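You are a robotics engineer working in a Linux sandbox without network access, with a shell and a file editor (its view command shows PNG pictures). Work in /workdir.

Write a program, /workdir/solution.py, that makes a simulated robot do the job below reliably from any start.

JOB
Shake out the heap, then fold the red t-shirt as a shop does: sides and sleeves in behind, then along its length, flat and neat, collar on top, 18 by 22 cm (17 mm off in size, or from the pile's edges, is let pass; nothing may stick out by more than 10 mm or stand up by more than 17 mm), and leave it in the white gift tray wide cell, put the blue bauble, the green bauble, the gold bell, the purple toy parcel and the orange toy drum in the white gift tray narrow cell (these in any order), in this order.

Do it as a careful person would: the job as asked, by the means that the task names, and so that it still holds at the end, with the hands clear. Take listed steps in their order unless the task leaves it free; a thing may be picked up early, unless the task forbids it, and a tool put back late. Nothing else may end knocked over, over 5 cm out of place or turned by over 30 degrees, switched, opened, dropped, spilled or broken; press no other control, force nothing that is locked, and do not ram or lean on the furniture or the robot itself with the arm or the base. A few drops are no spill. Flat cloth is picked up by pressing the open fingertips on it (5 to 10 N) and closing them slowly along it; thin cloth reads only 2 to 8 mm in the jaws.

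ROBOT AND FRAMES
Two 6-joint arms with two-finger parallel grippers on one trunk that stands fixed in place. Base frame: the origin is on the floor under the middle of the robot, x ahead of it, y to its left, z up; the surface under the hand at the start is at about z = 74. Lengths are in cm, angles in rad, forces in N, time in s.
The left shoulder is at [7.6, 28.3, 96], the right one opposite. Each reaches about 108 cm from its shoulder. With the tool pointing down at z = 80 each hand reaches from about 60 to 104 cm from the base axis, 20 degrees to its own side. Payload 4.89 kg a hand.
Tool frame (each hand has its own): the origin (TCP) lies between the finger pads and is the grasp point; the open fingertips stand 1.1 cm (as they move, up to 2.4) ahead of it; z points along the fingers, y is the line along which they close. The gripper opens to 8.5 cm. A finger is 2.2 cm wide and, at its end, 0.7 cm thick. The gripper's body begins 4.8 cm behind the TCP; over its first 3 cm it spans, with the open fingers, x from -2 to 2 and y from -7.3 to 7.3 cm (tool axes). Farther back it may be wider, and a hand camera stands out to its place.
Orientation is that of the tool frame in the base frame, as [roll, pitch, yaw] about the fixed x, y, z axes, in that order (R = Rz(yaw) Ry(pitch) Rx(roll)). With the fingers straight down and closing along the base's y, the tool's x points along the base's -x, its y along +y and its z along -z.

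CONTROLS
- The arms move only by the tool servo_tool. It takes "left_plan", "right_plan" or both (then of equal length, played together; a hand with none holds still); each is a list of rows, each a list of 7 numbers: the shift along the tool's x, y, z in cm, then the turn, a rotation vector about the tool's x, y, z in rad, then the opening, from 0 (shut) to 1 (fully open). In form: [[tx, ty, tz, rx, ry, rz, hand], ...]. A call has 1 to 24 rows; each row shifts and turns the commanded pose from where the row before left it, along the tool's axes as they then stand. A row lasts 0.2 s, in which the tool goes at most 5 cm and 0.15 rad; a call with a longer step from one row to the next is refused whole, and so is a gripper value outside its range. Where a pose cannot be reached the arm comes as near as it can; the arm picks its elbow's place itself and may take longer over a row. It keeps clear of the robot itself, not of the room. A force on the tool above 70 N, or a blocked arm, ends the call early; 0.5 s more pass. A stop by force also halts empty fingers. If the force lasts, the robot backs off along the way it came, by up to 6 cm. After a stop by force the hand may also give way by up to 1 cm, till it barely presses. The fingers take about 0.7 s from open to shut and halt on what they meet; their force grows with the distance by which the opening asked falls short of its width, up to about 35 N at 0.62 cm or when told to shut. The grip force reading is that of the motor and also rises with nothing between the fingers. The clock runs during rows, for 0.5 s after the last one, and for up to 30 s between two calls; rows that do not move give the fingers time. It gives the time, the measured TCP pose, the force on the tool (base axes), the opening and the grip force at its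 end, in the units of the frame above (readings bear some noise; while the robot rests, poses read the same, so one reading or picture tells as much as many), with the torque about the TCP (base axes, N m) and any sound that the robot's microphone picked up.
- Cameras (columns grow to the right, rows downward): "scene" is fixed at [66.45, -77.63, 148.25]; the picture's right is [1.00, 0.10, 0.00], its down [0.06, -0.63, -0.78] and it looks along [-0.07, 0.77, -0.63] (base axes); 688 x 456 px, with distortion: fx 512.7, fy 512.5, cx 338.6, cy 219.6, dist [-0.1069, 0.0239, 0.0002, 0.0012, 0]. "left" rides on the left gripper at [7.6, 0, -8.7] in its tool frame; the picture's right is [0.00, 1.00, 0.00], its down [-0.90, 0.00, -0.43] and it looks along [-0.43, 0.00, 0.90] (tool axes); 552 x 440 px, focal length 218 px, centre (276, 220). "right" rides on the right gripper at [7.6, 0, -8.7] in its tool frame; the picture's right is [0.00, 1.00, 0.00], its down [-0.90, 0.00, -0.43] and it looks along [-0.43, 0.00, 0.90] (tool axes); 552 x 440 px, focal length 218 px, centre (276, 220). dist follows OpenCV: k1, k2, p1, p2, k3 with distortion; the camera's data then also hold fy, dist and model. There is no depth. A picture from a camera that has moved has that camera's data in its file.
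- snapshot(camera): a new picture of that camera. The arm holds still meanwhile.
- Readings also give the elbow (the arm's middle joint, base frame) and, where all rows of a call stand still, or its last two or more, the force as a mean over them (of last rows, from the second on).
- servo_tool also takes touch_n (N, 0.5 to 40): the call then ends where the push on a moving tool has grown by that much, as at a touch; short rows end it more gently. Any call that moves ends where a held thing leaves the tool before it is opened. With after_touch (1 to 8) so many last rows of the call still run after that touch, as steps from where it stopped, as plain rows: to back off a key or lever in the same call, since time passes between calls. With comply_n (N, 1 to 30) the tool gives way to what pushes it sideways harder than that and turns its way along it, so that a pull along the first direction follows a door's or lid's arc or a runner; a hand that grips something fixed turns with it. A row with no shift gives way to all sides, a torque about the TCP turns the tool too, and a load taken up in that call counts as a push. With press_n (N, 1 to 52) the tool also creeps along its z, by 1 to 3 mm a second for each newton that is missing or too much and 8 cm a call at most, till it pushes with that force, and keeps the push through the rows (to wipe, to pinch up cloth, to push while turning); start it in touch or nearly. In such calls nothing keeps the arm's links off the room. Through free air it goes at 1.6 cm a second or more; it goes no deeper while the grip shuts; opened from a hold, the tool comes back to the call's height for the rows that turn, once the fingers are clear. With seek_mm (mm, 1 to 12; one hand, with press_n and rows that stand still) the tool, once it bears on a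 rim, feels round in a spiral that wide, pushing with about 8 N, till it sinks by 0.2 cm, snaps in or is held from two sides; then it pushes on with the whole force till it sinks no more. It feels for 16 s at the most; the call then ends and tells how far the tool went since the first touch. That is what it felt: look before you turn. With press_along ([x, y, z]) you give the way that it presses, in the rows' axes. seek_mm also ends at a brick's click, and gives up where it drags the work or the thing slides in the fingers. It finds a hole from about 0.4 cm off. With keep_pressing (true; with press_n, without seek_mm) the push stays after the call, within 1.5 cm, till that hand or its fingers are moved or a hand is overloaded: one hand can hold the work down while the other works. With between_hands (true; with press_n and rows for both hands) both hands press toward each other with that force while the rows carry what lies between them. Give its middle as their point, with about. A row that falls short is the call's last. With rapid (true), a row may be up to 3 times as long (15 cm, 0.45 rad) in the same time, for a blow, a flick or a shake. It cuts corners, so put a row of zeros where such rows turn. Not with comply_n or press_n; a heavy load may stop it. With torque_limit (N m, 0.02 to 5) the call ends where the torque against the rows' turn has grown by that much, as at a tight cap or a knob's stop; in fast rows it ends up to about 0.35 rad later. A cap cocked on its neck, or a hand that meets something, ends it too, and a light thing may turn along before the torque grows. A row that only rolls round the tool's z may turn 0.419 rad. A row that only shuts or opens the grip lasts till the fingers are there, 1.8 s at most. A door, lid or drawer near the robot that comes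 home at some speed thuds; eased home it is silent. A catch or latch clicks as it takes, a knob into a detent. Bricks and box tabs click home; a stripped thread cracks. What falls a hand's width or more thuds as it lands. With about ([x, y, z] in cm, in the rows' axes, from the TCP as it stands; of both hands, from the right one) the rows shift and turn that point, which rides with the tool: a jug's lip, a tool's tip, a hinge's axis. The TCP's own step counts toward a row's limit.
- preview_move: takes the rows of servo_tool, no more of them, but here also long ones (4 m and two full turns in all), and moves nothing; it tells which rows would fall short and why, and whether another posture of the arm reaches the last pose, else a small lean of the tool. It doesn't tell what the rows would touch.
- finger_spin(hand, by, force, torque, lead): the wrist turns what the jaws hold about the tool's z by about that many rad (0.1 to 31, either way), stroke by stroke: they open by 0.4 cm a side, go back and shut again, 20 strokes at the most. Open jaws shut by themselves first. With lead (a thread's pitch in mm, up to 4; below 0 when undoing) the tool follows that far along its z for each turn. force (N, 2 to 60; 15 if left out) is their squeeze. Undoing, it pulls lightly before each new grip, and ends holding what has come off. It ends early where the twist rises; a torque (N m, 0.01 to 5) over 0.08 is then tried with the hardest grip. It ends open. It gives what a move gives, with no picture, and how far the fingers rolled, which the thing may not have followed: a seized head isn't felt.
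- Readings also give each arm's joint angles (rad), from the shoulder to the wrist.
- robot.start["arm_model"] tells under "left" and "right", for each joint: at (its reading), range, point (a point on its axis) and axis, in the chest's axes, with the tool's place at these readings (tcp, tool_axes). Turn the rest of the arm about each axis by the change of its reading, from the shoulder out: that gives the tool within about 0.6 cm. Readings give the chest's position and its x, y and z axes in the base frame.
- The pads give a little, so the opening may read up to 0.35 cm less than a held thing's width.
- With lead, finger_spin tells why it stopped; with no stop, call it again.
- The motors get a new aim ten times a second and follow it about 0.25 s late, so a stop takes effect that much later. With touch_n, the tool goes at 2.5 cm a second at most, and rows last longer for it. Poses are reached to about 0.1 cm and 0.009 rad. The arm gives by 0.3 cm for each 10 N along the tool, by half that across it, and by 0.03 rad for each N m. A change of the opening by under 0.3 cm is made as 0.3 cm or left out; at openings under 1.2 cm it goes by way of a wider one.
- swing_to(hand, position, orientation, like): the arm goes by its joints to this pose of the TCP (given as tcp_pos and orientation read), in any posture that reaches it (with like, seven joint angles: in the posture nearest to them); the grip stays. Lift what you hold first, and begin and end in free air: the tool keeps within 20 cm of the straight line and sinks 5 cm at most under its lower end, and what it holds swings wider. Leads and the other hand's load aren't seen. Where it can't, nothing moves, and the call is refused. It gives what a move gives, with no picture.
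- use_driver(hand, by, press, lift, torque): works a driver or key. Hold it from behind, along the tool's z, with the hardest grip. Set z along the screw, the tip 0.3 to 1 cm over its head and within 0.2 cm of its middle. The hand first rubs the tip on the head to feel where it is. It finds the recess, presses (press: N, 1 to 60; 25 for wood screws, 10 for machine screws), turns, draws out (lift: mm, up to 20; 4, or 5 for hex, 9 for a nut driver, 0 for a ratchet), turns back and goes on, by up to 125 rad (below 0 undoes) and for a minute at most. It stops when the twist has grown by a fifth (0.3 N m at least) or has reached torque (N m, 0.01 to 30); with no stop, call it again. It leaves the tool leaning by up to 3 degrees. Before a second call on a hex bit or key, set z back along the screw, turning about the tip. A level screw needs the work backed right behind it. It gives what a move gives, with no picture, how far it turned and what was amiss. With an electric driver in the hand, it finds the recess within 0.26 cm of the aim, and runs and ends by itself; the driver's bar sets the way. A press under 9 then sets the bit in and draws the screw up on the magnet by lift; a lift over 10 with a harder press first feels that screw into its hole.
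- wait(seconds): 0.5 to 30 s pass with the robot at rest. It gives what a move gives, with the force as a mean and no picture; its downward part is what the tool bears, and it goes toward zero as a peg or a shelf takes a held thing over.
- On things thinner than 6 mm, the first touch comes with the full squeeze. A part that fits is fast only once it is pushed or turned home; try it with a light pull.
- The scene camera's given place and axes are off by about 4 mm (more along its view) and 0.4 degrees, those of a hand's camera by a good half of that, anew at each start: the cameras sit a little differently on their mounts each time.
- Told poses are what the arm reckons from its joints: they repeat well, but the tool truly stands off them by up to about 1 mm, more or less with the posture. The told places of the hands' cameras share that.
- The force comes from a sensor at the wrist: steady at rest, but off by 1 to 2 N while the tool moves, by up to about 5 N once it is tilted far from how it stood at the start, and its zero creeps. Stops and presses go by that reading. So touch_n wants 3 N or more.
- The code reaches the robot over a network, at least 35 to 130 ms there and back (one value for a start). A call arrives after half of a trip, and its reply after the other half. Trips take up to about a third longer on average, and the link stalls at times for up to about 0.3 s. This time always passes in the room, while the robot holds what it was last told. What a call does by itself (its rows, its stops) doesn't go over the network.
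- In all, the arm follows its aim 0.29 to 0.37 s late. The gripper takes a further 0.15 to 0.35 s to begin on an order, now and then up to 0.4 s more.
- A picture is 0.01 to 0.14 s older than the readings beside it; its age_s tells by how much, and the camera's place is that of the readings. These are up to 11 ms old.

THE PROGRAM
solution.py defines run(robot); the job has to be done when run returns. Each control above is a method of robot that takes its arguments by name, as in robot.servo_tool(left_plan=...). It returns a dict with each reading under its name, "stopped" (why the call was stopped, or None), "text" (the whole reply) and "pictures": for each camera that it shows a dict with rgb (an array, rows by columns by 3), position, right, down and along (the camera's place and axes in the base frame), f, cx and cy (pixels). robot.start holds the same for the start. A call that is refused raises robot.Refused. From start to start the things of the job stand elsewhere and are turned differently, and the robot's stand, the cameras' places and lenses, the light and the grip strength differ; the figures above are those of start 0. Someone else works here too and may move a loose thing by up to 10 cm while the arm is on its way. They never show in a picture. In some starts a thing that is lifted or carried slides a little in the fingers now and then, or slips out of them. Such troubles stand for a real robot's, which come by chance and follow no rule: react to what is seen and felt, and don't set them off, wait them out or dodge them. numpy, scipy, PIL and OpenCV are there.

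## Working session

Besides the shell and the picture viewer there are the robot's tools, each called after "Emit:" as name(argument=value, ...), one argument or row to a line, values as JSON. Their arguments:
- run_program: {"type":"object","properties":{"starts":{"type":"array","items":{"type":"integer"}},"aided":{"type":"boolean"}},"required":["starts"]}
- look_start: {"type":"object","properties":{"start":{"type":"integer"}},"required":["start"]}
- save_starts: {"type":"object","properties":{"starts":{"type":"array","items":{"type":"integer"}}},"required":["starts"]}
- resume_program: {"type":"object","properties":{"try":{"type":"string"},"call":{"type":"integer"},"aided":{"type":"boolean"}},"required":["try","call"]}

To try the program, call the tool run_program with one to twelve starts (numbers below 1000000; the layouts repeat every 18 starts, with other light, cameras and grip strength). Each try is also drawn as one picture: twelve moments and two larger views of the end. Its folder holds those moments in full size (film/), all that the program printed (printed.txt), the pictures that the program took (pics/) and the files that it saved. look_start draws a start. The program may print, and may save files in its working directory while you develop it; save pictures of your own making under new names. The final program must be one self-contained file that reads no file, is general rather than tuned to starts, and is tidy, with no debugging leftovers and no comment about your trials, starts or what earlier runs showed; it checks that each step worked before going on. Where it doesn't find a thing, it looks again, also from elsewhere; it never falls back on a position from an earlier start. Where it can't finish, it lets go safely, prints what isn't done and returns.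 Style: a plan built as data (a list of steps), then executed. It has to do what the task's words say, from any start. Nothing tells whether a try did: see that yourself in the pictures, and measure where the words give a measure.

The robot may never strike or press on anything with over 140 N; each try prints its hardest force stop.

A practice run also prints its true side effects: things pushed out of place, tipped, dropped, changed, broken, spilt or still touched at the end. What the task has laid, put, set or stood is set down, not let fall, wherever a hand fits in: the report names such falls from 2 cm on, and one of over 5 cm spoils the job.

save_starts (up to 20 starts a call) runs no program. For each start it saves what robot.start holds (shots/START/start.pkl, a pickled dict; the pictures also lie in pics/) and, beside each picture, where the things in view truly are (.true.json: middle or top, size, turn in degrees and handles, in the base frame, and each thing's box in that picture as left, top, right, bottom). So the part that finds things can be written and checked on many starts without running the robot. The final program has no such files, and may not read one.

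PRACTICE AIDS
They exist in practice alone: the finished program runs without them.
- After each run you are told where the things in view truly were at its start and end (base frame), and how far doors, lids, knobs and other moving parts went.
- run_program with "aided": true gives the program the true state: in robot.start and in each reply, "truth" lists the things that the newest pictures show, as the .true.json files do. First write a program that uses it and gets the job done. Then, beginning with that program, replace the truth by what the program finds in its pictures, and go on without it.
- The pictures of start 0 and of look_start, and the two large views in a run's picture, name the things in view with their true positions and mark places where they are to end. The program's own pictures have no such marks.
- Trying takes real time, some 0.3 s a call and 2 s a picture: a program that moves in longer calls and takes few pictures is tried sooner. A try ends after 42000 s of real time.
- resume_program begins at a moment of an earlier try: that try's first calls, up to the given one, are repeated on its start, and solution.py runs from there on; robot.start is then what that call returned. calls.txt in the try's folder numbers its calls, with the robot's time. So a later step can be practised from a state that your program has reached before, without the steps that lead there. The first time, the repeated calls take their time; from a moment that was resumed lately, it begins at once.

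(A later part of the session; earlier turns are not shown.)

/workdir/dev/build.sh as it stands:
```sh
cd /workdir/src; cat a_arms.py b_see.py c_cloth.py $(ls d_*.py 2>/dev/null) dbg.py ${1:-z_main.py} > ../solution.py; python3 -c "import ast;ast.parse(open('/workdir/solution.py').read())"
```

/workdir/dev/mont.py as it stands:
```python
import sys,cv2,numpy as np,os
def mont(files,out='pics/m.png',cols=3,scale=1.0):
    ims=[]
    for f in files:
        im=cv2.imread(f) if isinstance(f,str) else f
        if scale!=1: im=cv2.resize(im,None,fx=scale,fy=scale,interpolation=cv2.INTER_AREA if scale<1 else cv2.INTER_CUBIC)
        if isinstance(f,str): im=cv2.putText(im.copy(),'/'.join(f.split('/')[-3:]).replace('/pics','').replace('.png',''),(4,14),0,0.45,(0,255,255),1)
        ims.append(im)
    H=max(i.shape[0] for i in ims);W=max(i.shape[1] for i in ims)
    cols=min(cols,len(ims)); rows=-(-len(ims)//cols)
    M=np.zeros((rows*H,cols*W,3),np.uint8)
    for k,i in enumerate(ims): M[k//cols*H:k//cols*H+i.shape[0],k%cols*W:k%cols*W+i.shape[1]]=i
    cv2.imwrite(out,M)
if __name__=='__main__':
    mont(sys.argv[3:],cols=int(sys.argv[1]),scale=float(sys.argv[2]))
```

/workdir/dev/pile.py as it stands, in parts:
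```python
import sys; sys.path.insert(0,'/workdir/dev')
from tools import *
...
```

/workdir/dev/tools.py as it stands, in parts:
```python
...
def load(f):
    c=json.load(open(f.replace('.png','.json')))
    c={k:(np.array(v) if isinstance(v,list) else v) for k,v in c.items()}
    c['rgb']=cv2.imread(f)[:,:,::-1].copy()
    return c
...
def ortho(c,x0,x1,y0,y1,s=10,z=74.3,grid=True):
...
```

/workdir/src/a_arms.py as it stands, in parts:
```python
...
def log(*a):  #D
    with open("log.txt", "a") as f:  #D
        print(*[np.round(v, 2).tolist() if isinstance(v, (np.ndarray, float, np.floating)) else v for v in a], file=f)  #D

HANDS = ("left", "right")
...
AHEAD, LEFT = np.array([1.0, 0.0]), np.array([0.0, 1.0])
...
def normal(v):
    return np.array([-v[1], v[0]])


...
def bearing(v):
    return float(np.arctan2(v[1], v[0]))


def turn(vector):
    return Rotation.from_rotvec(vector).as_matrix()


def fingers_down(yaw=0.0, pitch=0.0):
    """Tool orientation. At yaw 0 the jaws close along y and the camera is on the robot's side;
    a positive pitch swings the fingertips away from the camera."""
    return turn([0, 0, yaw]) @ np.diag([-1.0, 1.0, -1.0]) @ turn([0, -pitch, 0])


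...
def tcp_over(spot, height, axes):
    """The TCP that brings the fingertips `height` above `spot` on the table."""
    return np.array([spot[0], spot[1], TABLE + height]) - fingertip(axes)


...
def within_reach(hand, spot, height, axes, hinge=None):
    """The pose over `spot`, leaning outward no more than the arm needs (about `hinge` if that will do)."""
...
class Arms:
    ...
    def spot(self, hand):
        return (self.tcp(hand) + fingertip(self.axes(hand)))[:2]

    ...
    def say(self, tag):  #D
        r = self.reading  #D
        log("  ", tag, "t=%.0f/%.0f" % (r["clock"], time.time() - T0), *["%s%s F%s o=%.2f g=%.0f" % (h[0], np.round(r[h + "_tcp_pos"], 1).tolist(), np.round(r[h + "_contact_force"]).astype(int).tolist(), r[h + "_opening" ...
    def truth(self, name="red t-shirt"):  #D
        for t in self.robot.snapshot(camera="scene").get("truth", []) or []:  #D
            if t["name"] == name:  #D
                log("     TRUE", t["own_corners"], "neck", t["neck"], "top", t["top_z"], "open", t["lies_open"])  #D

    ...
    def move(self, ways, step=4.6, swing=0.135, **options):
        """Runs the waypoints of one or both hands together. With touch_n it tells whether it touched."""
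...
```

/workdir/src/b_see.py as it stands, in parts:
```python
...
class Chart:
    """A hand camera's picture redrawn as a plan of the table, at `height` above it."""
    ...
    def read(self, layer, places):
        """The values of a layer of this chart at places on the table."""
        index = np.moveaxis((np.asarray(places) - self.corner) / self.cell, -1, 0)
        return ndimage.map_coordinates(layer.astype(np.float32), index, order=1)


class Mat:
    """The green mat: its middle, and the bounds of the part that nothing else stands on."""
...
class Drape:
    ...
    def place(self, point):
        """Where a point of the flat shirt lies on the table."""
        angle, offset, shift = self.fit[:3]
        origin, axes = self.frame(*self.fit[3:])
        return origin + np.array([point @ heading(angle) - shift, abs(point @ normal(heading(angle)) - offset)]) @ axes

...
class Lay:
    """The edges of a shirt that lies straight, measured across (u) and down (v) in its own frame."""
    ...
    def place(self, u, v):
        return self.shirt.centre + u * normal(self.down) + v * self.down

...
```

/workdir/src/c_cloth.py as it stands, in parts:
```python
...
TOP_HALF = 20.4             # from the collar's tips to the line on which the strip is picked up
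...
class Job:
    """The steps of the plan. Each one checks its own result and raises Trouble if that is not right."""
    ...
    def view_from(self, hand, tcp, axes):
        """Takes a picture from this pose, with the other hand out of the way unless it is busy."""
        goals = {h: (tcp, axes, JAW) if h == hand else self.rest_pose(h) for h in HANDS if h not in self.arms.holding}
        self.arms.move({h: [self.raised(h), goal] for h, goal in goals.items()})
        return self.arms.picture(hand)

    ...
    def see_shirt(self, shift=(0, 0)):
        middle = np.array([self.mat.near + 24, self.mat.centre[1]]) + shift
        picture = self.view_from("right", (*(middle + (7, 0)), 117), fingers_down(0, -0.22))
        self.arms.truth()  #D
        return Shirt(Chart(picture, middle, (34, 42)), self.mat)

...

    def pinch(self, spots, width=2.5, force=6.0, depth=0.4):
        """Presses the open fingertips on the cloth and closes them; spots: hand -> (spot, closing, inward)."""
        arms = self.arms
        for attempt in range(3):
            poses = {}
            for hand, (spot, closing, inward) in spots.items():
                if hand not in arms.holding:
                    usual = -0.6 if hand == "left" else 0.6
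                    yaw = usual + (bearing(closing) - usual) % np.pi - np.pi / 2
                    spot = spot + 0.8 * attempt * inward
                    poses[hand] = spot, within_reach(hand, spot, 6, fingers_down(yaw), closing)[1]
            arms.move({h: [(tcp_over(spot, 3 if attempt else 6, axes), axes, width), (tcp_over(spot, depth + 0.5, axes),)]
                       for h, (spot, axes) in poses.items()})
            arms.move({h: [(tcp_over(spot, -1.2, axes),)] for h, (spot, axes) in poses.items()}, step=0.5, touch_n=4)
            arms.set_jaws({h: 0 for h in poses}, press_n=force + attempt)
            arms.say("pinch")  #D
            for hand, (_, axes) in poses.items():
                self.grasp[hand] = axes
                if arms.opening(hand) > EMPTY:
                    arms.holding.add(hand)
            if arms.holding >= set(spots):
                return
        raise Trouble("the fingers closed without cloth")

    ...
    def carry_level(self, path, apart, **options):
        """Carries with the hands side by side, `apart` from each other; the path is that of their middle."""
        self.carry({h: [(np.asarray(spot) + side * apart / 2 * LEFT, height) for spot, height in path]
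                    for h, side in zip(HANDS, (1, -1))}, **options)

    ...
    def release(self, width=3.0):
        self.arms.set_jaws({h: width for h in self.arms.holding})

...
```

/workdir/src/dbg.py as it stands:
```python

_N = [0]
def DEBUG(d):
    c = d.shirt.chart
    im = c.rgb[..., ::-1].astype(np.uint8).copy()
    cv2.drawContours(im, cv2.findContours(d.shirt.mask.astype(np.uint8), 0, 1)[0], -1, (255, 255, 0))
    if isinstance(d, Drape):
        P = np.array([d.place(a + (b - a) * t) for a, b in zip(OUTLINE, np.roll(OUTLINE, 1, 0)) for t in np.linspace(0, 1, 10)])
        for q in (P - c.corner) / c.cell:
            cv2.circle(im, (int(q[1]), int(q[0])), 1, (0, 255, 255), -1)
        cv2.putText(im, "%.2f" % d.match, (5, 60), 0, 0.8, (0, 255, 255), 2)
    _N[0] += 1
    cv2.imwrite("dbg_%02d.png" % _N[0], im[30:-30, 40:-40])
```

View /workdir/pics/m.png

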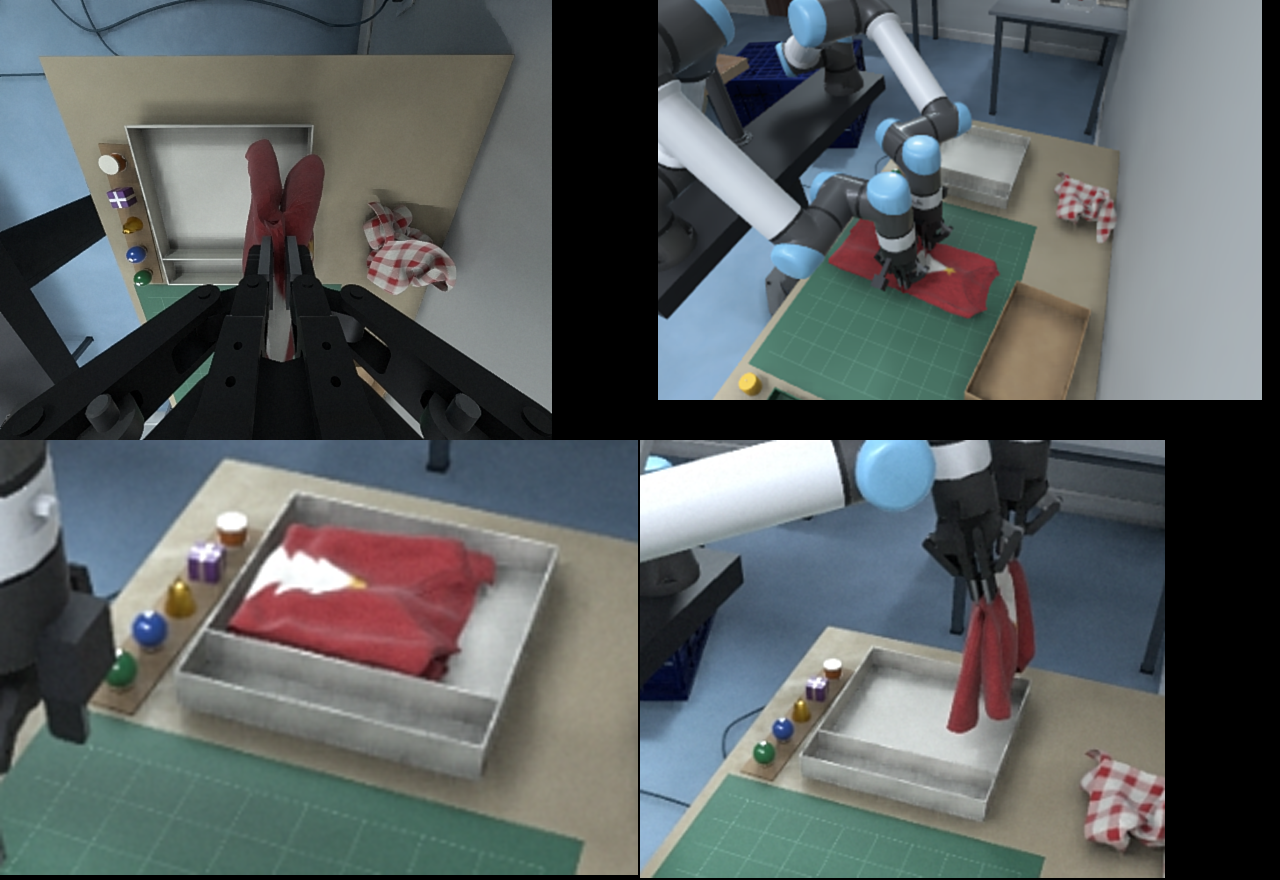

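```bash
cd /workdir; python3 - <<'E'
import re
p='src/c_cloth.py'; s=open(p).read()
s=s.replace("def pinch(self, spots, width=2.5, force=6.0, depth=0.4):","def pinch(self, spots, width=2.5, force=6.0, depth=0.4, pitch=0.0):")
s=s.replace("within_reach(hand, spot, 6, fingers_down(yaw), closing)[1]","within_reach(hand, spot, 6, fingers_down(yaw, pitch), closing)[1]")
open(p,'w').write(s)
E
grep "^mat" runs/018_start12/log.txt
cat > src/x_hang.py <<'E'

INSET, PITCH, TWISTS, TWIST = 5.0, 0.2, (0.15, 0.3), 0.0
def run(robot):
    job = Job(robot); self = job; arms = job.arms
    job.mat = Mat(Chart(arms.picture("right"), (65, -26), (45, 60), height=0))
    log("mat", job.mat.centre)
    lay = Lay(job.see_shirt(), np.array([-1.0, 0.07]))
    cell = np.array([66, 23.6])
    side = np.sign(normal(lay.down)[1])
    spots = {h: (lay.place(lay.side(s, 0.5) - s * INSET, lay.collar + TOP_HALF + 0.6), lay.down, -s * normal(lay.down))
             for h, s in zip(HANDS, (side, -side))}
    self.pinch(spots, width=4.0, force=8.0, depth=0.7, pitch=PITCH)
    way = np.sign(lay.down[0])
    for hand in HANDS:
        self.grasp[hand] = turn([0, 0, -bearing(way * lay.down)]) @ self.grasp[hand]
    apart, middle = self.apart() + 0.2, (arms.spot("left") + arms.spot("right")) / 2
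    log("apart", apart)
    self.carry_level([(middle, 14), (middle, 28), (cell - 9 * way * AHEAD, 28)], apart)
    arms.picture("left"); arms.truth()
    base = dict(self.grasp)
    for twist in (*TWISTS, TWIST):
        for h, s in zip(HANDS, (1, -1)):
            self.grasp[h] = turn([-s * twist, 0, 0]) @ base[h]
        self.carry_level([(cell - 9 * way * AHEAD, 28)], apart)
        log("twist", twist); arms.picture("left"); arms.truth()
    self.carry_level([(cell + way * x * AHEAD, height) for x, height in
                      ((-9, 22.5), (-12, 22.2), (-11.5, 20.5), (-8, 17.8), (0, 11.5), (7.0, 5.5), (9.8, 2.0))], apart, step=3.0)
    arms.say("laid")
    self.release(2.4)
    picture = self.view_from("left", (*(cell + (6, 0)), 100), fingers_down(0, -0.3))
    arms.truth()
E
bash dev/build.sh x_hang.py
```

```text
mat 41.4 80.8 -55.8 1.6 False
mat 41.3 85.5 -55.7 1.7 True
```

Emit:
resume_program(
  try="018_start12",
  call=79,
  aided=true,
)

```text
start 12: the program crashed; ended at 201 s after 8 calls; force stops 0; side effects: gift tee is still touched; picture: runs/019_start12/film.png
truly, at the start (base frame, cm): white gift tray wide cell top [66.0, 23.6, 74.4], turned -90.0 degrees; red t-shirt middle [59.0, -20.9, 77.6], its own corners (two of the hem, then the upper outer ends) [[65.2, -20.4, 74.1], [59.9, -20.9, 74.1], [55.3, -11.2, 74.1], [63.4, -27.7, 74.1]], the middle of its top edge [52.4, -19.4, 75.0], 18% lying open; blue bauble middle [46.2, 11.7, 76.5], turned -92.0 degrees; white gift tray narrow cell top [66.0, 8.6, 74.4], turned -90.0 degrees; green bauble middle [46.0, 5.7, 76.5], turned -92.0 degrees; gold bell middle [46.5, 17.7, 75.9], turned -92.0 degrees; purple toy parcel middle [46.8, 23.7, 75.8], turned -86.0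 degrees; orange toy drum middle [47.0, 29.7, 75.7], turned -92.0 degrees; white gift tray middle [66.0, 20.5, 76.0], turned -90.0 degrees; trimmings card middle [46.5, 17.7, 74.4], turned -92.0 degrees
truly, at the end (base frame, cm): white gift tray wide cell top [66.0, 23.6, 74.4], turned -90.0 degrees; red t-shirt middle [75.1, 24.4, 92.5], its own corners (two of the hem, then the upper outer ends) [[72.9, 27.5, 80.8], [72.9, 23.3, 80.8], [74.2, 22.4, 85.7], [73.9, 25.8, 89.5]], the middle of its top edge [80.4, 27.3, 84.3], 11% lying open; blue bauble middle [46.2, 11.7, 76.5], turned -92.0 degrees; white gift tray narrow cell top [66.0, 8.6, 74.4], turned -90.0 degrees; green bauble middle [46.0, 5.7, 76.5], turned -92.0 degrees; gold bell middle [46.5, 17.7, 75.9], turned -92.0 degrees; purple toy parcel middle [46.8, 23.7, 75.8], turned -86.0 degrees; orange toy drum middle [47.0, 29.7, 75.7], turned -92.0 degrees; white gift tray middle [66.0, 20.5, 76.0], turned -90.0 degrees; checked tea towel middle [99.7, 12.1, 76.9], its own corners [[91.0, 22.5, 76.1], [98.7, 21.5, 74.1], [105.7, 1.5, 74.2], [93.9, 17.1, 80.3]], 16% lying open; trimmings card middle [46.5, 17.7, 74.4], turned -92.0 degrees
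Traceback (most recent call last):
  File "solution.py", line 751, in run
    self.carry_level([(middle, 14), (middle, 28), (cell - 9 * way * AHEAD, 28)], apart)
    ~~~~~~~~~~~~~~~~^^^^^^^^^^^^^^^^^^^^^^^^^^^^^^^^^^^^^^^^^^^^^^^^^^^^^^^^^^^^^^^^^^^
  File "solution.py", line 535, in carry_level
    self.carry({h: [(np.asarray(spot) + side * apart / 2 * LEFT, height) for spot, height in path]
    ~~~~~~~~~~^^^^^^^^^^^^^^^^^^^^^^^^^^^^^^^^^^^^^^^^^^^^^^^^^^^^^^^^^^^^^^^^^^^^^^^^^^^^^^^^^^^^
  File "solution.py", line 531, in carry
    return arms.move(ways, step=4.9, **options)
           ~~~~~~~~~^^^^^^^^^^^^^^^^^^^^^^^^^^^
  File "solution.py", line 176, in move
    raise Trouble(f"the {h} hand stopped {miss:.0f} cm short")
<run_path>.Trouble: the right hand stopped 2 cm short
```

```bash
cd /workdir; cut -c1-700 runs/019_start12/log.txt; python3 -c "
import pickle,json
s=pickle.load(open('shots/0/start.pkl','rb')); print(s.keys()); print(json.dumps(s['arm_model'])[:2600])"
```

```text
mat [64.9, -27.0]
     TRUE [[41.5, -18.0, 74.2], [43.3, -22.1, 75.0], [77.7, -24.8, 74.2], [73.8, -20.1, 74.6]] neck [84.2, -22.3, 74.5] top 77.0 open 0.48
   pinch t=196/1260 l[64.5, -17.7, 76.9] F[-1, 7, 8] o=0.79 g=14 r[64.0, -24.2, 77.0] F[1, -6, 6] o=0.43 g=28
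apart 7.23
   SHORT right [75.03, 20.52, 103.02] [74.41, 20.2, 104.42] clock: 200.5
left_tcp_pos: [74.73, 26.84, 104.75]
left_orientation: [3.124, 0.227, 1.557]
left_contact_force: [-7.9, 15.7, -2.2]
left_ft_torque: [-1.5, -0.76, -0.33]
left_opening: 0.67
left_grip_force: 9.5
left_joint angles: [-0.054, 0.463, 0.0, 1.253, 1.719, 1.344, -1.635]
left_elbow: [25.0, 42.3, 134.0]
right_tcp_pos: [75.03, 20.52, 103.02]
right_orientation: [-2.929, 0.22, -1.539]
right_contact
dict_keys(['stopped', 'text', 'clock', 'left_tcp_pos', 'left_orientation', 'left_contact_force', 'left_ft_torque', 'left_opening', 'left_grip_force', 'left_joint angles', 'left_elbow', 'right_tcp_pos', 'right_orientation', 'right_contact_force', 'right_ft_torque', 'right_opening', 'right_grip_force', 'right_joint angles', 'right_elbow', 'chest position', 'chest axes', 'pictures', 'arm_model'])
{"left": {"at": [-0.11449, 0.14853, 0.0, 1.84865, 1.99753, 1.5694, -0.11589], "range": [[-2.96706, 2.96706], [-1.65806, 1.95477], [0.0, 0.0], [0.03491, 2.86234], [-1.15192, 4.76475], [-2.96706, 2.96706], [-3.05433, 3.05433]], "point": [[6.0, 42.0, 0.0], [7.58, 28.29, 0.0], [7.58, 28.29, 0.0], [12.33, 42.02, 42.03], [47.78, 46.1, 25.82], [49.24, 33.49, 25.82], [59.18, 34.62, 15.83]], "axis": [[0.0, 0.0, -1.0], [-0.1143, 0.9934, 0.0], [0.0, 0.0, 0.0], [-0.1143, 0.9934, 0.0], [0.1143, -0.9934, 0.0], [0.9934, 0.1143, 0.0004], [-0.0006, 0.0014, 1.0]], "slides": [false, false, false, false, false, false, false], "tcp": [59.19, 34.6, 1.62], "tool_axes": [[-1.0, 0.0013, -0.0006], [0.0013, 1.0, -0.0014], [0.0006, -0.0014, -1.0]]}, "right": {"at": [0.33196, 0.17925, 0.0, 1.53292, 1.71269, 1.56818, 0.33126], "range": [[-2.96706, 2.96706], [-1.65806, 1.95477], [0.0, 0.0], [0.03491, 2.86234], [-1.15192, 4.76475], [-2.96706, 2.96706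], [-3.05433, 3.05433]], "point": [[6.0, -42.0, 0.0], [1.5, -28.95, 0.0], [1.5, -28.95, 0.0], [12.94, -38.87, 41.82], [49.63, -26.22, 36.29], [45.49, -14.21, 36.29], [54.94, -10.93, 26.3]], "axis": [[0.0, 0.0, 1.0], [-0.326, 0.9454, 0.0], [0.0, 0.0, 0.0], [-0.326, 0.9454, 0.0], [0.326, -0.9454, 0.0], [-0.9454, -0.326, -0.0004], [-0.0005, 0.0026, -1.0]], "slides": [false, false, false, false, false, false, false], "tcp": [54.93, -10.89, 12.09], "tool_axes": [[-1.0, -0.0008, 0.0005], [-0.0008, 1.0, 0.0026], [-0.0005, 0.0026, -1.0]]}}
```

```bash
cd /workdir; ls runs/019_start12/film | tr '\n' ' '; python3 - <<'E'
import sys; sys.path.insert(0,'dev')
from tools import *
a=cv2.imread('runs/019_start12/film.png'); cv2.imwrite('pics/m.png',a[600:])
E
```

```text
00_0s.png 01_21s.png 02_38s.png 03_57s.png 04_69s.png 05_88s.png 06_101s.png 07_126s.png 08_143s.png 09_174s.png 10_184s.png 11_201s.png 
```

View /workdir/pics/m.png

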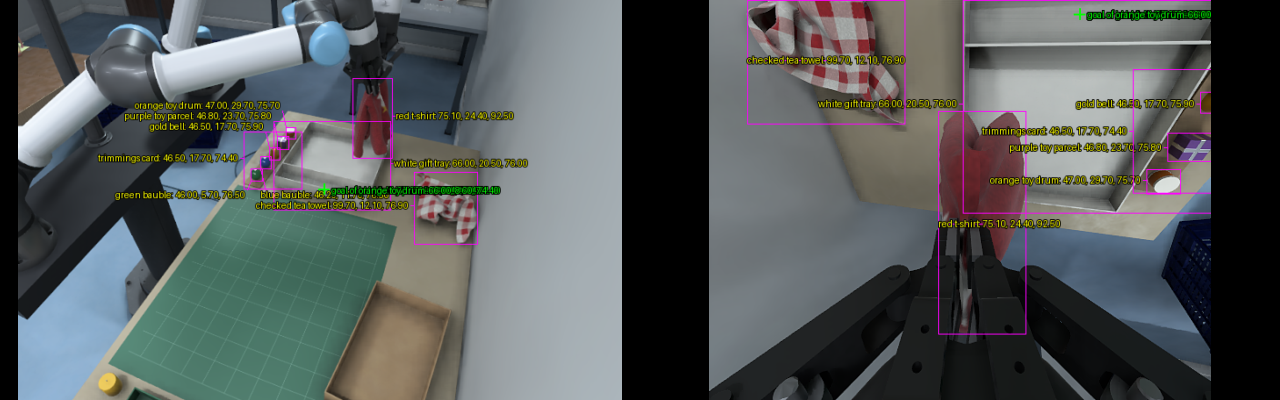

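```bash
cd /workdir; sed -i 's/^INSET, PITCH, TWISTS, TWIST = .*/INSET, PITCH, TWISTS, TWIST = 4.3, 0.4, (), 0.0/' src/x_hang.py; bash dev/build.sh x_hang.py
```

```text
(no output)
```

Emit:
resume_program(
  try="018_start12",
  call=79,
  aided=true,
)

```text
start 12: the program ran to its end; ended at 210 s after 18 calls; force stops 0; side effects: none; picture: runs/020_start12/film.png
truly, at the start (base frame, cm): white gift tray wide cell top [66.0, 23.6, 74.4], turned -90.0 degrees; red t-shirt middle [59.0, -20.9, 77.6], its own corners (two of the hem, then the upper outer ends) [[65.2, -20.4, 74.1], [59.9, -20.9, 74.1], [55.3, -11.2, 74.1], [63.4, -27.7, 74.1]], the middle of its top edge [52.4, -19.4, 75.0], 18% lying open; blue bauble middle [46.2, 11.7, 76.5], turned -92.0 degrees; white gift tray narrow cell top [66.0, 8.6, 74.4], turned -90.0 degrees; green bauble middle [46.0, 5.7, 76.5], turned -92.0 degrees; gold bell middle [46.5, 17.7, 75.9], turned -92.0 degrees; purple toy parcel middle [46.8, 23.7, 75.8], turned -86.0 degrees; orange toy drum middle [47.0, 29.7, 75.7], turned -92.0 degrees; white gift tray middle [66.0, 20.5, 76.0], turned -90.0 degrees; trimmings card middle [46.5, 17.7, 74.4], turned -92.0 degrees
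truly, at the end (base frame, cm): white gift tray wide cell top [66.0, 23.6, 74.4], turned -90.0 degrees; red t-shirt middle [64.3, 23.7, 75.9], its own corners (two of the hem, then the upper outer ends) [[74.9, 28.3, 74.9], [73.2, 20.1, 76.4], [70.3, 20.9, 75.1], [67.7, 22.8, 75.5]], the middle of its top edge [74.6, 23.9, 75.2], 25% lying open; blue bauble middle [46.2, 11.7, 76.5], turned -92.0 degrees; white gift tray narrow cell top [66.0, 8.6, 74.4], turned -90.0 degrees; green bauble middle [46.0, 5.7, 76.5], turned -92.0 degrees; gold bell middle [46.5, 17.7, 75.9], turned -92.0 degrees; purple toy parcel middle [46.8, 23.7, 75.8], turned -86.0 degrees; orange toy drum middle [47.0, 29.7, 75.7], turned -92.0 degrees; white gift tray middle [66.0, 20.5, 76.0], turned -90.0 degrees; trimmings card middle [46.5, 17.7, 74.4], turned -92.0 degrees; checked tea towel middle [99.7, 12.1, 76.9], its own corners [[91.0, 22.5, 76.1], [98.7, 21.5, 74.1], [105.7, 1.5, 74.2], [93.9, 17.1, 80.3]], 16% lying open; short yellow candle middle [46.0, -59.5, 75.8], turned -90.0 degrees; shirt carton middle [95.5, -34.2, 76.5], turned -97.0 degrees
```

```bash
cd /workdir; r=$(ls -d runs/* | tail -1); cut -c1-250 $r/log.txt; python3 dev/pile.py $(ls $r/pics/*left.png | tail -1) | sed 's/np.float64//g'
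```

```text
mat [65.0, -27.0]
     TRUE [[41.5, -18.0, 74.2], [43.3, -22.1, 75.0], [77.7, -24.8, 74.2], [73.8, -20.1, 74.6]] neck [84.2, -22.3, 74.5] top 77.0 open 0.48
   pinch t=193/55 l[64.5, -17.1, 77.0] F[-1, 2, 10] o=0.67 g=17 r[63.9, -24.6, 77.0] F[-1, 0, 7] o=0.55 g=19
apart 7.92
     TRUE [[73.6, 26.9, 80.2], [73.8, 21.7, 81.9], [75.3, 21.4, 87.3], [73.6, 22.9, 89.0]] neck [77.8, 23.4, 83.3] top 104.0 open 0.11
twist 0.0
     TRUE [[73.7, 27.1, 80.5], [73.8, 21.9, 82.3], [75.3, 21.6, 87.7], [73.6, 23.2, 89.3]] neck [77.8, 23.6, 83.6] top 104.3 open 0.11
   laid t=205/194 l[56.2, 27.5, 78.7] F[1, 0, 0] o=0.60 g=15 r[56.4, 19.7, 78.6] F[1, 0, 0] o=0.53 g=18
     TRUE [[74.9, 28.3, 74.9], [73.2, 20.1, 76.4], [70.3, 20.9, 75.1], [67.7, 22.8, 75.5]] neck [74.6, 23.9, 75.2] top 78.5 open 0.25
020_start12/pics/123_left.png rect [21.4 19.7] len 21.7 widths [(16.2), (17.4), (18.5), (19.6), (19.4), (19.1)]
```

View /workdir/pics/m.png

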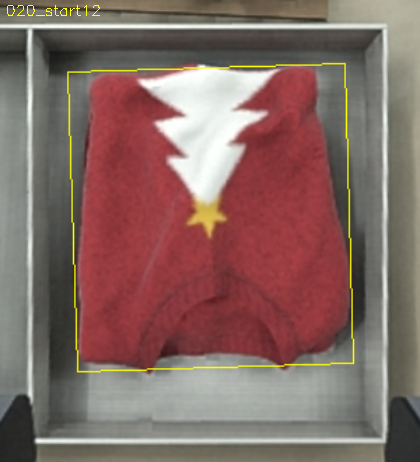

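```bash
cd /workdir; sed -i 's/^INSET, PITCH, TWISTS, TWIST = .*/INSET, PITCH, TWISTS, TWIST = 4.3, 0.35, (), 0.3/' src/x_hang.py; bash dev/build.sh x_hang.py; cat > dev/last.sh <<'E'
cd /workdir; r=$(ls -d runs/* | tail -1); cut -c1-250 $r/log.txt | tail -${1:-8}; python3 dev/pile.py $(ls $r/pics/*left.png | tail -1) | sed 's/np.float64//g'
E
```

```text
(no output)
```

Emit:
resume_program(
  try="018_start12",
  call=79,
  aided=true,
)

```text
start 12: the program ran to its end; ended at 214 s after 18 calls; force stops 0; side effects: none; picture: runs/021_start12/film.png
truly, at the start (base frame, cm): white gift tray wide cell top [66.0, 23.6, 74.4], turned -90.0 degrees; red t-shirt middle [59.0, -20.9, 77.6], its own corners (two of the hem, then the upper outer ends) [[65.2, -20.4, 74.1], [59.9, -20.9, 74.1], [55.3, -11.2, 74.1], [63.4, -27.7, 74.1]], the middle of its top edge [52.4, -19.4, 75.0], 18% lying open; blue bauble middle [46.2, 11.7, 76.5], turned -92.0 degrees; white gift tray narrow cell top [66.0, 8.6, 74.4], turned -90.0 degrees; green bauble middle [46.0, 5.7, 76.5], turned -92.0 degrees; gold bell middle [46.5, 17.7, 75.9], turned -92.0 degrees; purple toy parcel middle [46.8, 23.7, 75.8], turned -86.0 degrees; orange toy drum middle [47.0, 29.7, 75.7], turned -92.0 degrees; white gift tray middle [66.0, 20.5, 76.0], turned -90.0 degrees; trimmings card middle [46.5, 17.7, 74.4], turned -92.0 degrees
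truly, at the end (base frame, cm): white gift tray wide cell top [66.0, 23.6, 74.4], turned -90.0 degrees; red t-shirt middle [64.2, 23.0, 76.2], its own corners (two of the hem, then the upper outer ends) [[74.8, 23.7, 75.6], [74.3, 17.3, 75.6], [70.8, 21.6, 76.6], [66.9, 22.7, 75.6]], the middle of its top edge [74.3, 24.0, 76.8], 23% lying open; blue bauble middle [46.2, 11.7, 76.5], turned -92.0 degrees; white gift tray narrow cell top [66.0, 8.6, 74.4], turned -90.0 degrees; green bauble middle [46.0, 5.7, 76.5], turned -92.0 degrees; gold bell middle [46.5, 17.7, 75.9], turned -92.0 degrees; purple toy parcel middle [46.8, 23.7, 75.8], turned -86.0 degrees; orange toy drum middle [47.0, 29.7, 75.7], turned -92.0 degrees; white gift tray middle [66.0, 20.5, 76.0], turned -90.0 degrees; trimmings card middle [46.5, 17.7, 74.4], turned -92.0 degrees; checked tea towel middle [99.7, 12.1, 76.9], its own corners [[91.0, 22.5, 76.1], [98.7, 21.5, 74.1], [105.7, 1.5, 74.2], [93.9, 17.1, 80.3]], 16% lying open; short yellow candle middle [46.0, -59.5, 75.8], turned -90.0 degrees; shirt carton middle [95.5, -34.2, 76.5], turned -97.0 degrees
```

```bash
cd /workdir; bash dev/last.sh
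```

```text
     TRUE [[41.5, -18.0, 74.2], [43.3, -22.1, 75.0], [77.7, -24.8, 74.2], [73.8, -20.1, 74.6]] neck [84.2, -22.3, 74.5] top 77.0 open 0.48
   pinch t=197/108 l[64.5, -17.2, 77.0] F[1, 1, 9] o=0.72 g=19 r[63.8, -24.5, 77.0] F[-1, -1, 7] o=0.67 g=9
apart 7.99
     TRUE [[72.9, 26.0, 80.4], [73.2, 21.3, 81.7], [75.1, 21.8, 87.2], [73.3, 23.5, 89.6]] neck [78.9, 23.3, 83.5] top 103.9 open 0.11
twist 0.3
     TRUE [[71.9, 23.9, 81.4], [72.4, 22.7, 82.8], [75.4, 21.1, 87.9], [72.7, 23.1, 90.5]] neck [79.1, 25.2, 84.3] top 104.7 open 0.1
   laid t=208/259 l[56.1, 28.2, 78.7] F[1, 0, -2] o=0.65 g=16 r[56.2, 19.2, 78.5] F[0, 1, 2] o=0.65 g=8
     TRUE [[74.8, 23.7, 75.6], [74.3, 17.3, 75.6], [70.8, 21.6, 76.6], [66.9, 22.7, 75.6]] neck [74.3, 24.0, 76.8] top 79.6 open 0.23
021_start12/pics/123_left.png rect [21.2 17.7] len 21.2 widths [(15.6), (16.3), (17.3), (17.5), (17.2), (16.9)]
```

View /workdir/pics/m.png

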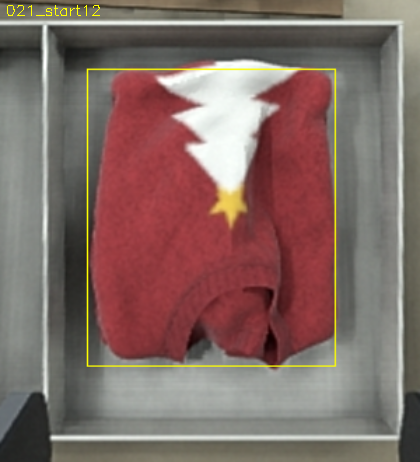

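```bash
cd /workdir; for s in 0 1 3 13 14; do echo "== $s"; grep -E "TRUE|fold|lay len" runs/018_start$s/log.txt | tail -8 | head -6 | cut -c1-150 | sed 's/, /,/g'; done; python3 - <<'E'
import sys,glob; sys.path.insert(0,'dev')
from tools import *
ims=[]
for s in (0,1,3,12,13,14):
    fs=sorted(glob.glob(f'runs/018_start{s}/dbg_*.png'))[-3:]
    ims.append([cv2.imread(f) for f in fs])
mont([ims[j][i] for i in range(3) for j in range(6)],out='pics/m.png',cols=6,scale=0.9)
E
```

```text
== 0
     TRUE [[32.0,-9.9,74.5],[32.8,-40.7,74.2],[65.8,-38.5,76.7],[66.8,-6.3,74.5]] neck [73.9,-25.5,74.2] top 77.7 open 0.88
lay len 41.66 collar err 0.21 widths 31.5 31.7 down [-1.0,0.01] neck off 0.55
     TRUE [[36.1,-16.0,74.7],[33.6,-37.1,74.5],[67.0,-35.0,76.7],[67.3,-18.7,74.5]] neck [74.6,-21.7,74.2] top 77.6 open 0.64
fold left edge range 0.8 widths 25.4 24.8 22.9 22.7 23.7 neck to edge 8.0 len 42.11 0.42
     TRUE [[36.4,-16.1,74.7],[36.6,-26.9,74.2],[67.1,-27.3,74.5],[67.6,-19.0,74.7]] neck [74.6,-22.5,74.2] top 77.4 open 0.46
fold right edge range 0.5 widths 16.7 16.5 16.6 16.3 16.7 neck to edge 8.6 len 42.08 0.34
== 1
     TRUE [[33.9,-18.1,74.6],[34.7,-44.8,74.1],[67.5,-51.3,74.7],[63.8,-14.1,74.1]] neck [74.7,-28.5,74.2] top 76.9 open 0.87
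lay len 41.69 collar err 0.37 widths 31.6 29.4 down [-1.0,-0.08] neck off -0.05
     TRUE [[33.0,-20.1,74.2],[35.7,-40.1,74.2],[69.2,-45.2,74.7],[64.0,-19.2,74.1]] neck [75.1,-20.2,74.2] top 77.2 open 0.71
fold left edge range 1.0 widths 27.6 30.2 23.8 24.0 24.2 neck to edge 7.8 len 42.7 0.4
     TRUE [[32.8,-20.9,74.2],[35.0,-25.5,74.1],[70.0,-23.8,74.1],[64.0,-19.2,74.1]] neck [75.3,-20.9,74.2] top 77.2 open 0.48
fold right edge range 0.6 widths 17.1 16.8 16.3 16.3 16.9 neck to edge 8.9 len 43.25 0.25
== 3
     TRUE [[41.1,-8.0,74.7],[42.9,-38.7,74.1],[77.2,-40.8,75.1],[71.6,-7.3,74.1]] neck [83.0,-24.4,74.2] top 77.8 open 0.89
lay len 42.73 collar err 0.18 widths 31.8 31.6 down [-1.0,0.01] neck off 0.25
     TRUE [[40.5,-20.8,74.2],[41.3,-35.2,74.6],[77.4,-36.9,75.2],[73.6,-20.9,74.1]] neck [83.0,-20.7,74.2] top 76.2 open 0.65
fold left edge range 0.7 widths 26.4 24.9 22.7 22.5 22.5 neck to edge 7.7 len 43.06 0.19
     TRUE [[40.6,-21.0,74.2],[41.3,-25.2,74.2],[75.6,-23.1,75.9],[73.7,-21.3,74.1]] neck [83.0,-21.8,74.5] top 77.2 open 0.5
fold right edge range 0.3 widths 16.9 16.9 16.9 16.9 16.8 neck to edge 9.1 len 43.61 0.12
== 13
     TRUE [[42.3,-20.9,74.2],[39.9,-50.1,75.1],[71.0,-58.6,74.1],[72.6,-22.0,74.1]] neck [80.8,-39.1,75.2] top 77.1 open 0.88
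lay len 41.31 collar err 0.38 widths 32.0 30.7 down [-1.0,0.04] neck off -1.05
     TRUE [[42.0,-25.7,74.2],[40.5,-40.1,74.7],[72.1,-51.9,75.1],[74.7,-30.9,74.1]] neck [82.6,-29.2,74.2] top 76.3 open 0.73
fold left edge range 1.6 widths 27.8 33.05 25.4 24.7 23.7 neck to edge 10.2 len 42.74 0.27
     TRUE [[41.9,-25.2,74.2],[40.9,-31.9,74.2],[75.8,-33.1,74.4],[74.3,-31.6,74.1]] neck [81.7,-30.2,74.2] top 77.7 open 0.46
fold right edge range 2.5 widths 16.5 15.3 15.1 16.4 17.0 neck to edge 7.0 len 42.53 0.37
== 14
     TRUE [[37.4,-12.4,74.2],[35.0,-42.4,74.2],[68.4,-52.9,74.8],[63.2,-9.5,74.7]] neck [77.4,-28.6,74.2] top 76.9 open 0.93
lay len 42.38 collar err 0.29 widths 31.6 31.4 down [-1.0,0.02] neck off -0.05
     TRUE [[35.9,-23.9,74.2],[35.2,-37.5,74.2],[68.5,-48.2,74.8],[69.5,-24.2,74.1]] neck [77.4,-24.1,74.5] top 76.3 open 0.69
fold left edge range 0.9 widths 27.2 30.5 23.1 23.0 22.55 neck to edge 7.9 len 42.76 0.33
     TRUE [[35.9,-23.9,74.2],[35.2,-28.9,74.2],[70.8,-26.9,75.2],[69.5,-24.5,74.1]] neck [77.4,-24.1,74.5] top 76.9 open 0.49
fold right edge range 1.2 widths 17.0 16.5 16.5 16.7 16.8 neck to edge 9.1 len 43.16 0.29
```

View /workdir/pics/m.png

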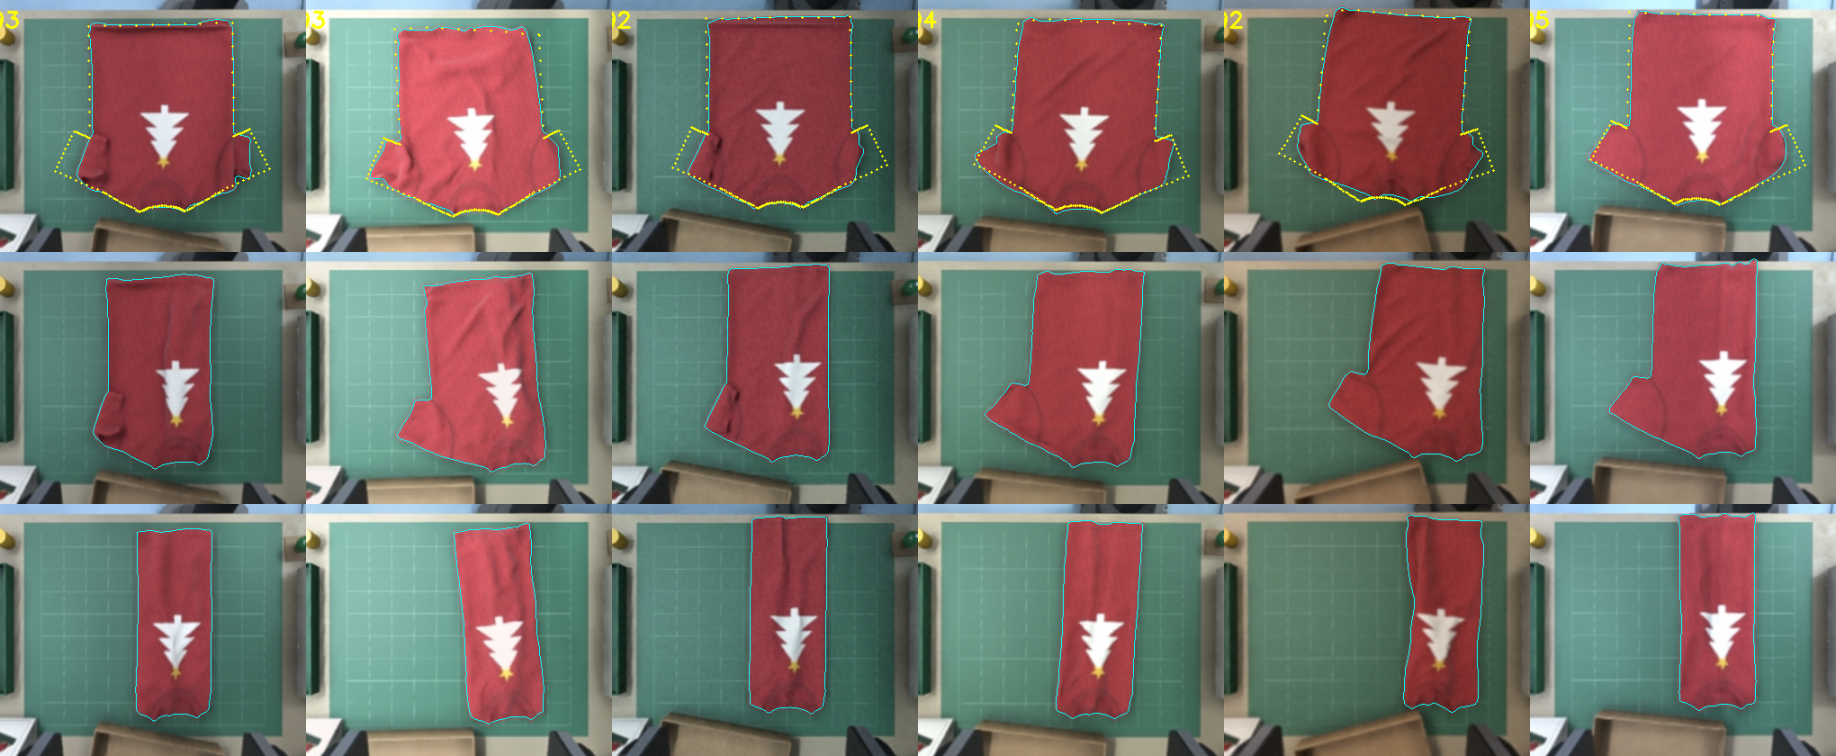

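```bash
cd /workdir; python3 - <<'E'
p='src/x_hang.py'; s=open(p).read()
s=s.replace("INSET, PITCH, TWISTS, TWIST = 4.3, 0.35, (), 0.3","INSET, PITCH, TWISTS, TWIST, BITE, PAT = 4.3, 0.4, (), 0.0, 7.0, True")
s=s.replace("width=4.0, force=8.0","width=BITE, force=8.0").replace("(9.8, 2.0)","(9.8 - (BITE - 4) * 0.4, 2.0)")
s=s.replace("""    for twist in (*TWISTS, TWIST):""","""    for twist in TWISTS:""")
s=s[:s.index("    picture = self.view_from")]+'''    def views():
        self.view_from("left", (*(cell + (6, -4)), 94), fingers_down(0, -0.3))
        self.view_from("left", (*(cell + (6, 4)), 94), fingers_down(0, -0.3))
        self.view_from("left", (*(cell + (6, 0)), 100), fingers_down(0, -0.3))
        arms.truth()
    views()
    if PAT:
        R = fingers_down()
        for dx, dy in ((-9.5, -6.5), (-9.5, 0), (-9.5, 6.5), (4, 6.5), (4, -6.5)):
            spot = cell + (dx, dy)
            arms.move({"left": [(tcp_over(spot, 5, R), R, 2.0)]})
            arms.move({"left": [(tcp_over(spot, 0.3, R),)]}, step=0.5, touch_n=6)
            arms.say("pat")
            arms.move({"left": [(tcp_over(spot, 5, R),)]})
        views()
'''
open(p,'w').write(s)
E
bash dev/build.sh x_hang.py
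cat > dev/height.py <<'E'
import sys; sys.path.insert(0,'/workdir/dev')
from tools import *
def hmap(fs,cx,cy):
    cs=[load(f) for f in fs]; zs=np.arange(74.0,80.5,0.15); S=10
    cost=[]
    for z in zs:
        g=[ortho(c,cx-15,cx+15,cy-14,cy+14,S,z,False).astype(np.float32).sum(-1) for c in cs]
        g=[np.log(a+30) for a in g]; g=[cv2.GaussianBlur(a,(0,0),0.8)-cv2.GaussianBlur(a,(0,0),4) for a in g]
        B=lambda a: cv2.GaussianBlur(a,(0,0),6)
        g=[a/np.sqrt(cv2.GaussianBlur(a*a,(0,0),3)+1e-5) for a in g]
        cost.append(sum(B(g[i]*g[j]) for i in range(len(g)) for j in range(i)))
    cost=np.array(cost); H=zs[cost.argmax(0)]
    return H,ortho(cs[-1],cx-15,cx+15,cy-14,cy+14,S,76.6,False)
if __name__=='__main__':
    cx,cy=map(float,sys.argv[1:3]); fs=sys.argv[3:]; ims=[]
    for i in range(0,len(fs),3):
        H,im=hmap(fs[i:i+3],cx,cy)
        v=cv2.applyColorMap(np.clip((H-74.4)/5*255,0,255).astype(np.uint8),cv2.COLORMAP_TURBO)
        v=cv2.resize(v,None,fx=1.5,fy=1.5); 
        for a in range(30,290,25):
            for b in range(45,250,25): cv2.putText(v,'%.1f'%(H[a,b]-74.4),(int(b*1.5)-12,int(a*1.5)+4),0,0.4,(0,0,0))
        ims+=[cv2.resize(im,None,fx=1.5,fy=1.5),v]
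    mont(ims,out='/workdir/pics/m.png',cols=4)
E
```

```text
(no output)
```

Emit:
resume_program(
  try="018_start12",
  call=79,
  aided=true,
)

```text
start 12: the program ran to its end; ended at 243 s after 41 calls; force stops 0; side effects: none; picture: runs/022_start12/film.png
truly, at the start (base frame, cm): white gift tray wide cell top [66.0, 23.6, 74.4], turned -90.0 degrees; red t-shirt middle [59.0, -20.9, 77.6], its own corners (two of the hem, then the upper outer ends) [[65.2, -20.4, 74.1], [59.9, -20.9, 74.1], [55.3, -11.2, 74.1], [63.4, -27.7, 74.1]], the middle of its top edge [52.4, -19.4, 75.0], 18% lying open; blue bauble middle [46.2, 11.7, 76.5], turned -92.0 degrees; white gift tray narrow cell top [66.0, 8.6, 74.4], turned -90.0 degrees; green bauble middle [46.0, 5.7, 76.5], turned -92.0 degrees; gold bell middle [46.5, 17.7, 75.9], turned -92.0 degrees; purple toy parcel middle [46.8, 23.7, 75.8], turned -86.0 degrees; orange toy drum middle [47.0, 29.7, 75.7], turned -92.0 degrees; white gift tray middle [66.0, 20.5, 76.0], turned -90.0 degrees; trimmings card middle [46.5, 17.7, 74.4], turned -92.0 degrees
truly, at the end (base frame, cm): white gift tray wide cell top [66.0, 23.6, 74.4], turned -90.0 degrees; red t-shirt middle [63.8, 23.5, 76.0], its own corners (two of the hem, then the upper outer ends) [[74.3, 25.4, 75.4], [72.6, 21.3, 75.2], [70.4, 22.3, 75.8], [65.9, 23.8, 75.9]], the middle of its top edge [74.6, 24.4, 75.2], 26% lying open; blue bauble middle [46.2, 11.7, 76.5], turned -92.0 degrees; white gift tray narrow cell top [66.0, 8.6, 74.4], turned -90.0 degrees; green bauble middle [46.0, 5.7, 76.5], turned -92.0 degrees; gold bell middle [46.5, 17.7, 75.9], turned -92.0 degrees; purple toy parcel middle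 [46.8, 23.7, 75.8], turned -86.0 degrees; orange toy drum middle [47.0, 29.7, 75.7], turned -92.0 degrees; white gift tray middle [66.0, 20.5, 76.0], turned -90.0 degrees; trimmings card middle [46.5, 17.7, 74.4], turned -92.0 degrees; checked tea towel middle [99.7, 12.1, 76.9], its own corners [[91.0, 22.5, 76.1], [98.7, 21.5, 74.1], [105.7, 1.5, 74.2], [93.9, 17.1, 80.3]], 16% lying open; short yellow candle middle [46.0, -59.5, 75.8], turned -90.0 degrees; shirt carton middle [95.5, -34.2, 76.5], turned -97.0 degrees
```

```bash
cd /workdir; bash dev/last.sh 12; r=$(ls -d runs/* | tail -1); python3 dev/height.py 66 23.6 $(ls $r/pics/*left.png | tail -6)
```

```text
     TRUE [[41.5, -18.0, 74.2], [43.3, -22.1, 75.0], [77.7, -24.8, 74.2], [73.8, -20.1, 74.6]] neck [84.2, -22.3, 74.5] top 77.0 open 0.48
   pinch t=195/61 l[64.4, -16.9, 76.9] F[0, -1, 9] o=0.77 g=21 r[63.8, -24.9, 77.0] F[0, 0, 9] o=0.72 g=19
apart 8.33
     TRUE [[72.3, 25.8, 82.0], [72.9, 22.4, 83.4], [76.1, 23.0, 88.9], [72.5, 23.4, 91.3]] neck [79.2, 25.3, 85.6] top 105.5 open 0.11
   laid t=204/183 l[57.5, 27.7, 78.6] F[1, 0, 0] o=0.77 g=20 r[57.4, 19.5, 78.8] F[0, 0, 1] o=0.72 g=18
     TRUE [[74.1, 25.5, 75.5], [71.9, 21.3, 75.4], [70.0, 22.4, 75.8], [65.8, 23.8, 75.9]] neck [74.1, 24.6, 75.3] top 79.3 open 0.24
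   pat t=216/237 l[56.5, 17.1, 77.7] F[0, 0, 3] o=1.99 g=0 r[63.1, -33.0, 106.0] F[0, 0, 0] o=8.52 g=0
   pat t=221/270 l[56.5, 23.5, 77.6] F[-1, 0, 4] o=1.99 g=0 r[63.0, -33.0, 106.0] F[0, 0, 0] o=8.52 g=0
   pat t=225/300 l[56.5, 30.1, 77.7] F[0, 0, 3] o=1.99 g=0 r[63.0, -33.0, 106.0] F[0, 0, 0] o=8.52 g=0
   pat t=230/329 l[70.1, 30.0, 77.8] F[0, 0, 4] o=1.99 g=0 r[63.0, -33.0, 106.0] F[0, 0, 0] o=8.52 g=0
   pat t=236/360 l[70.1, 17.1, 77.7] F[-1, 0, 4] o=1.99 g=0 r[63.0, -33.0, 106.0] F[-1, 0, -1] o=8.52 g=0
     TRUE [[74.3, 25.4, 75.4], [72.6, 21.3, 75.2], [70.4, 22.3, 75.8], [65.9, 23.8, 75.9]] neck [74.6, 24.4, 75.2] top 78.6 open 0.26
022_start12/pics/149_left.png rect [22.6 18.3] len 22.7 widths [(16.1), (17.1), (17.9), (18.1), (18.2), (18.2)]
```

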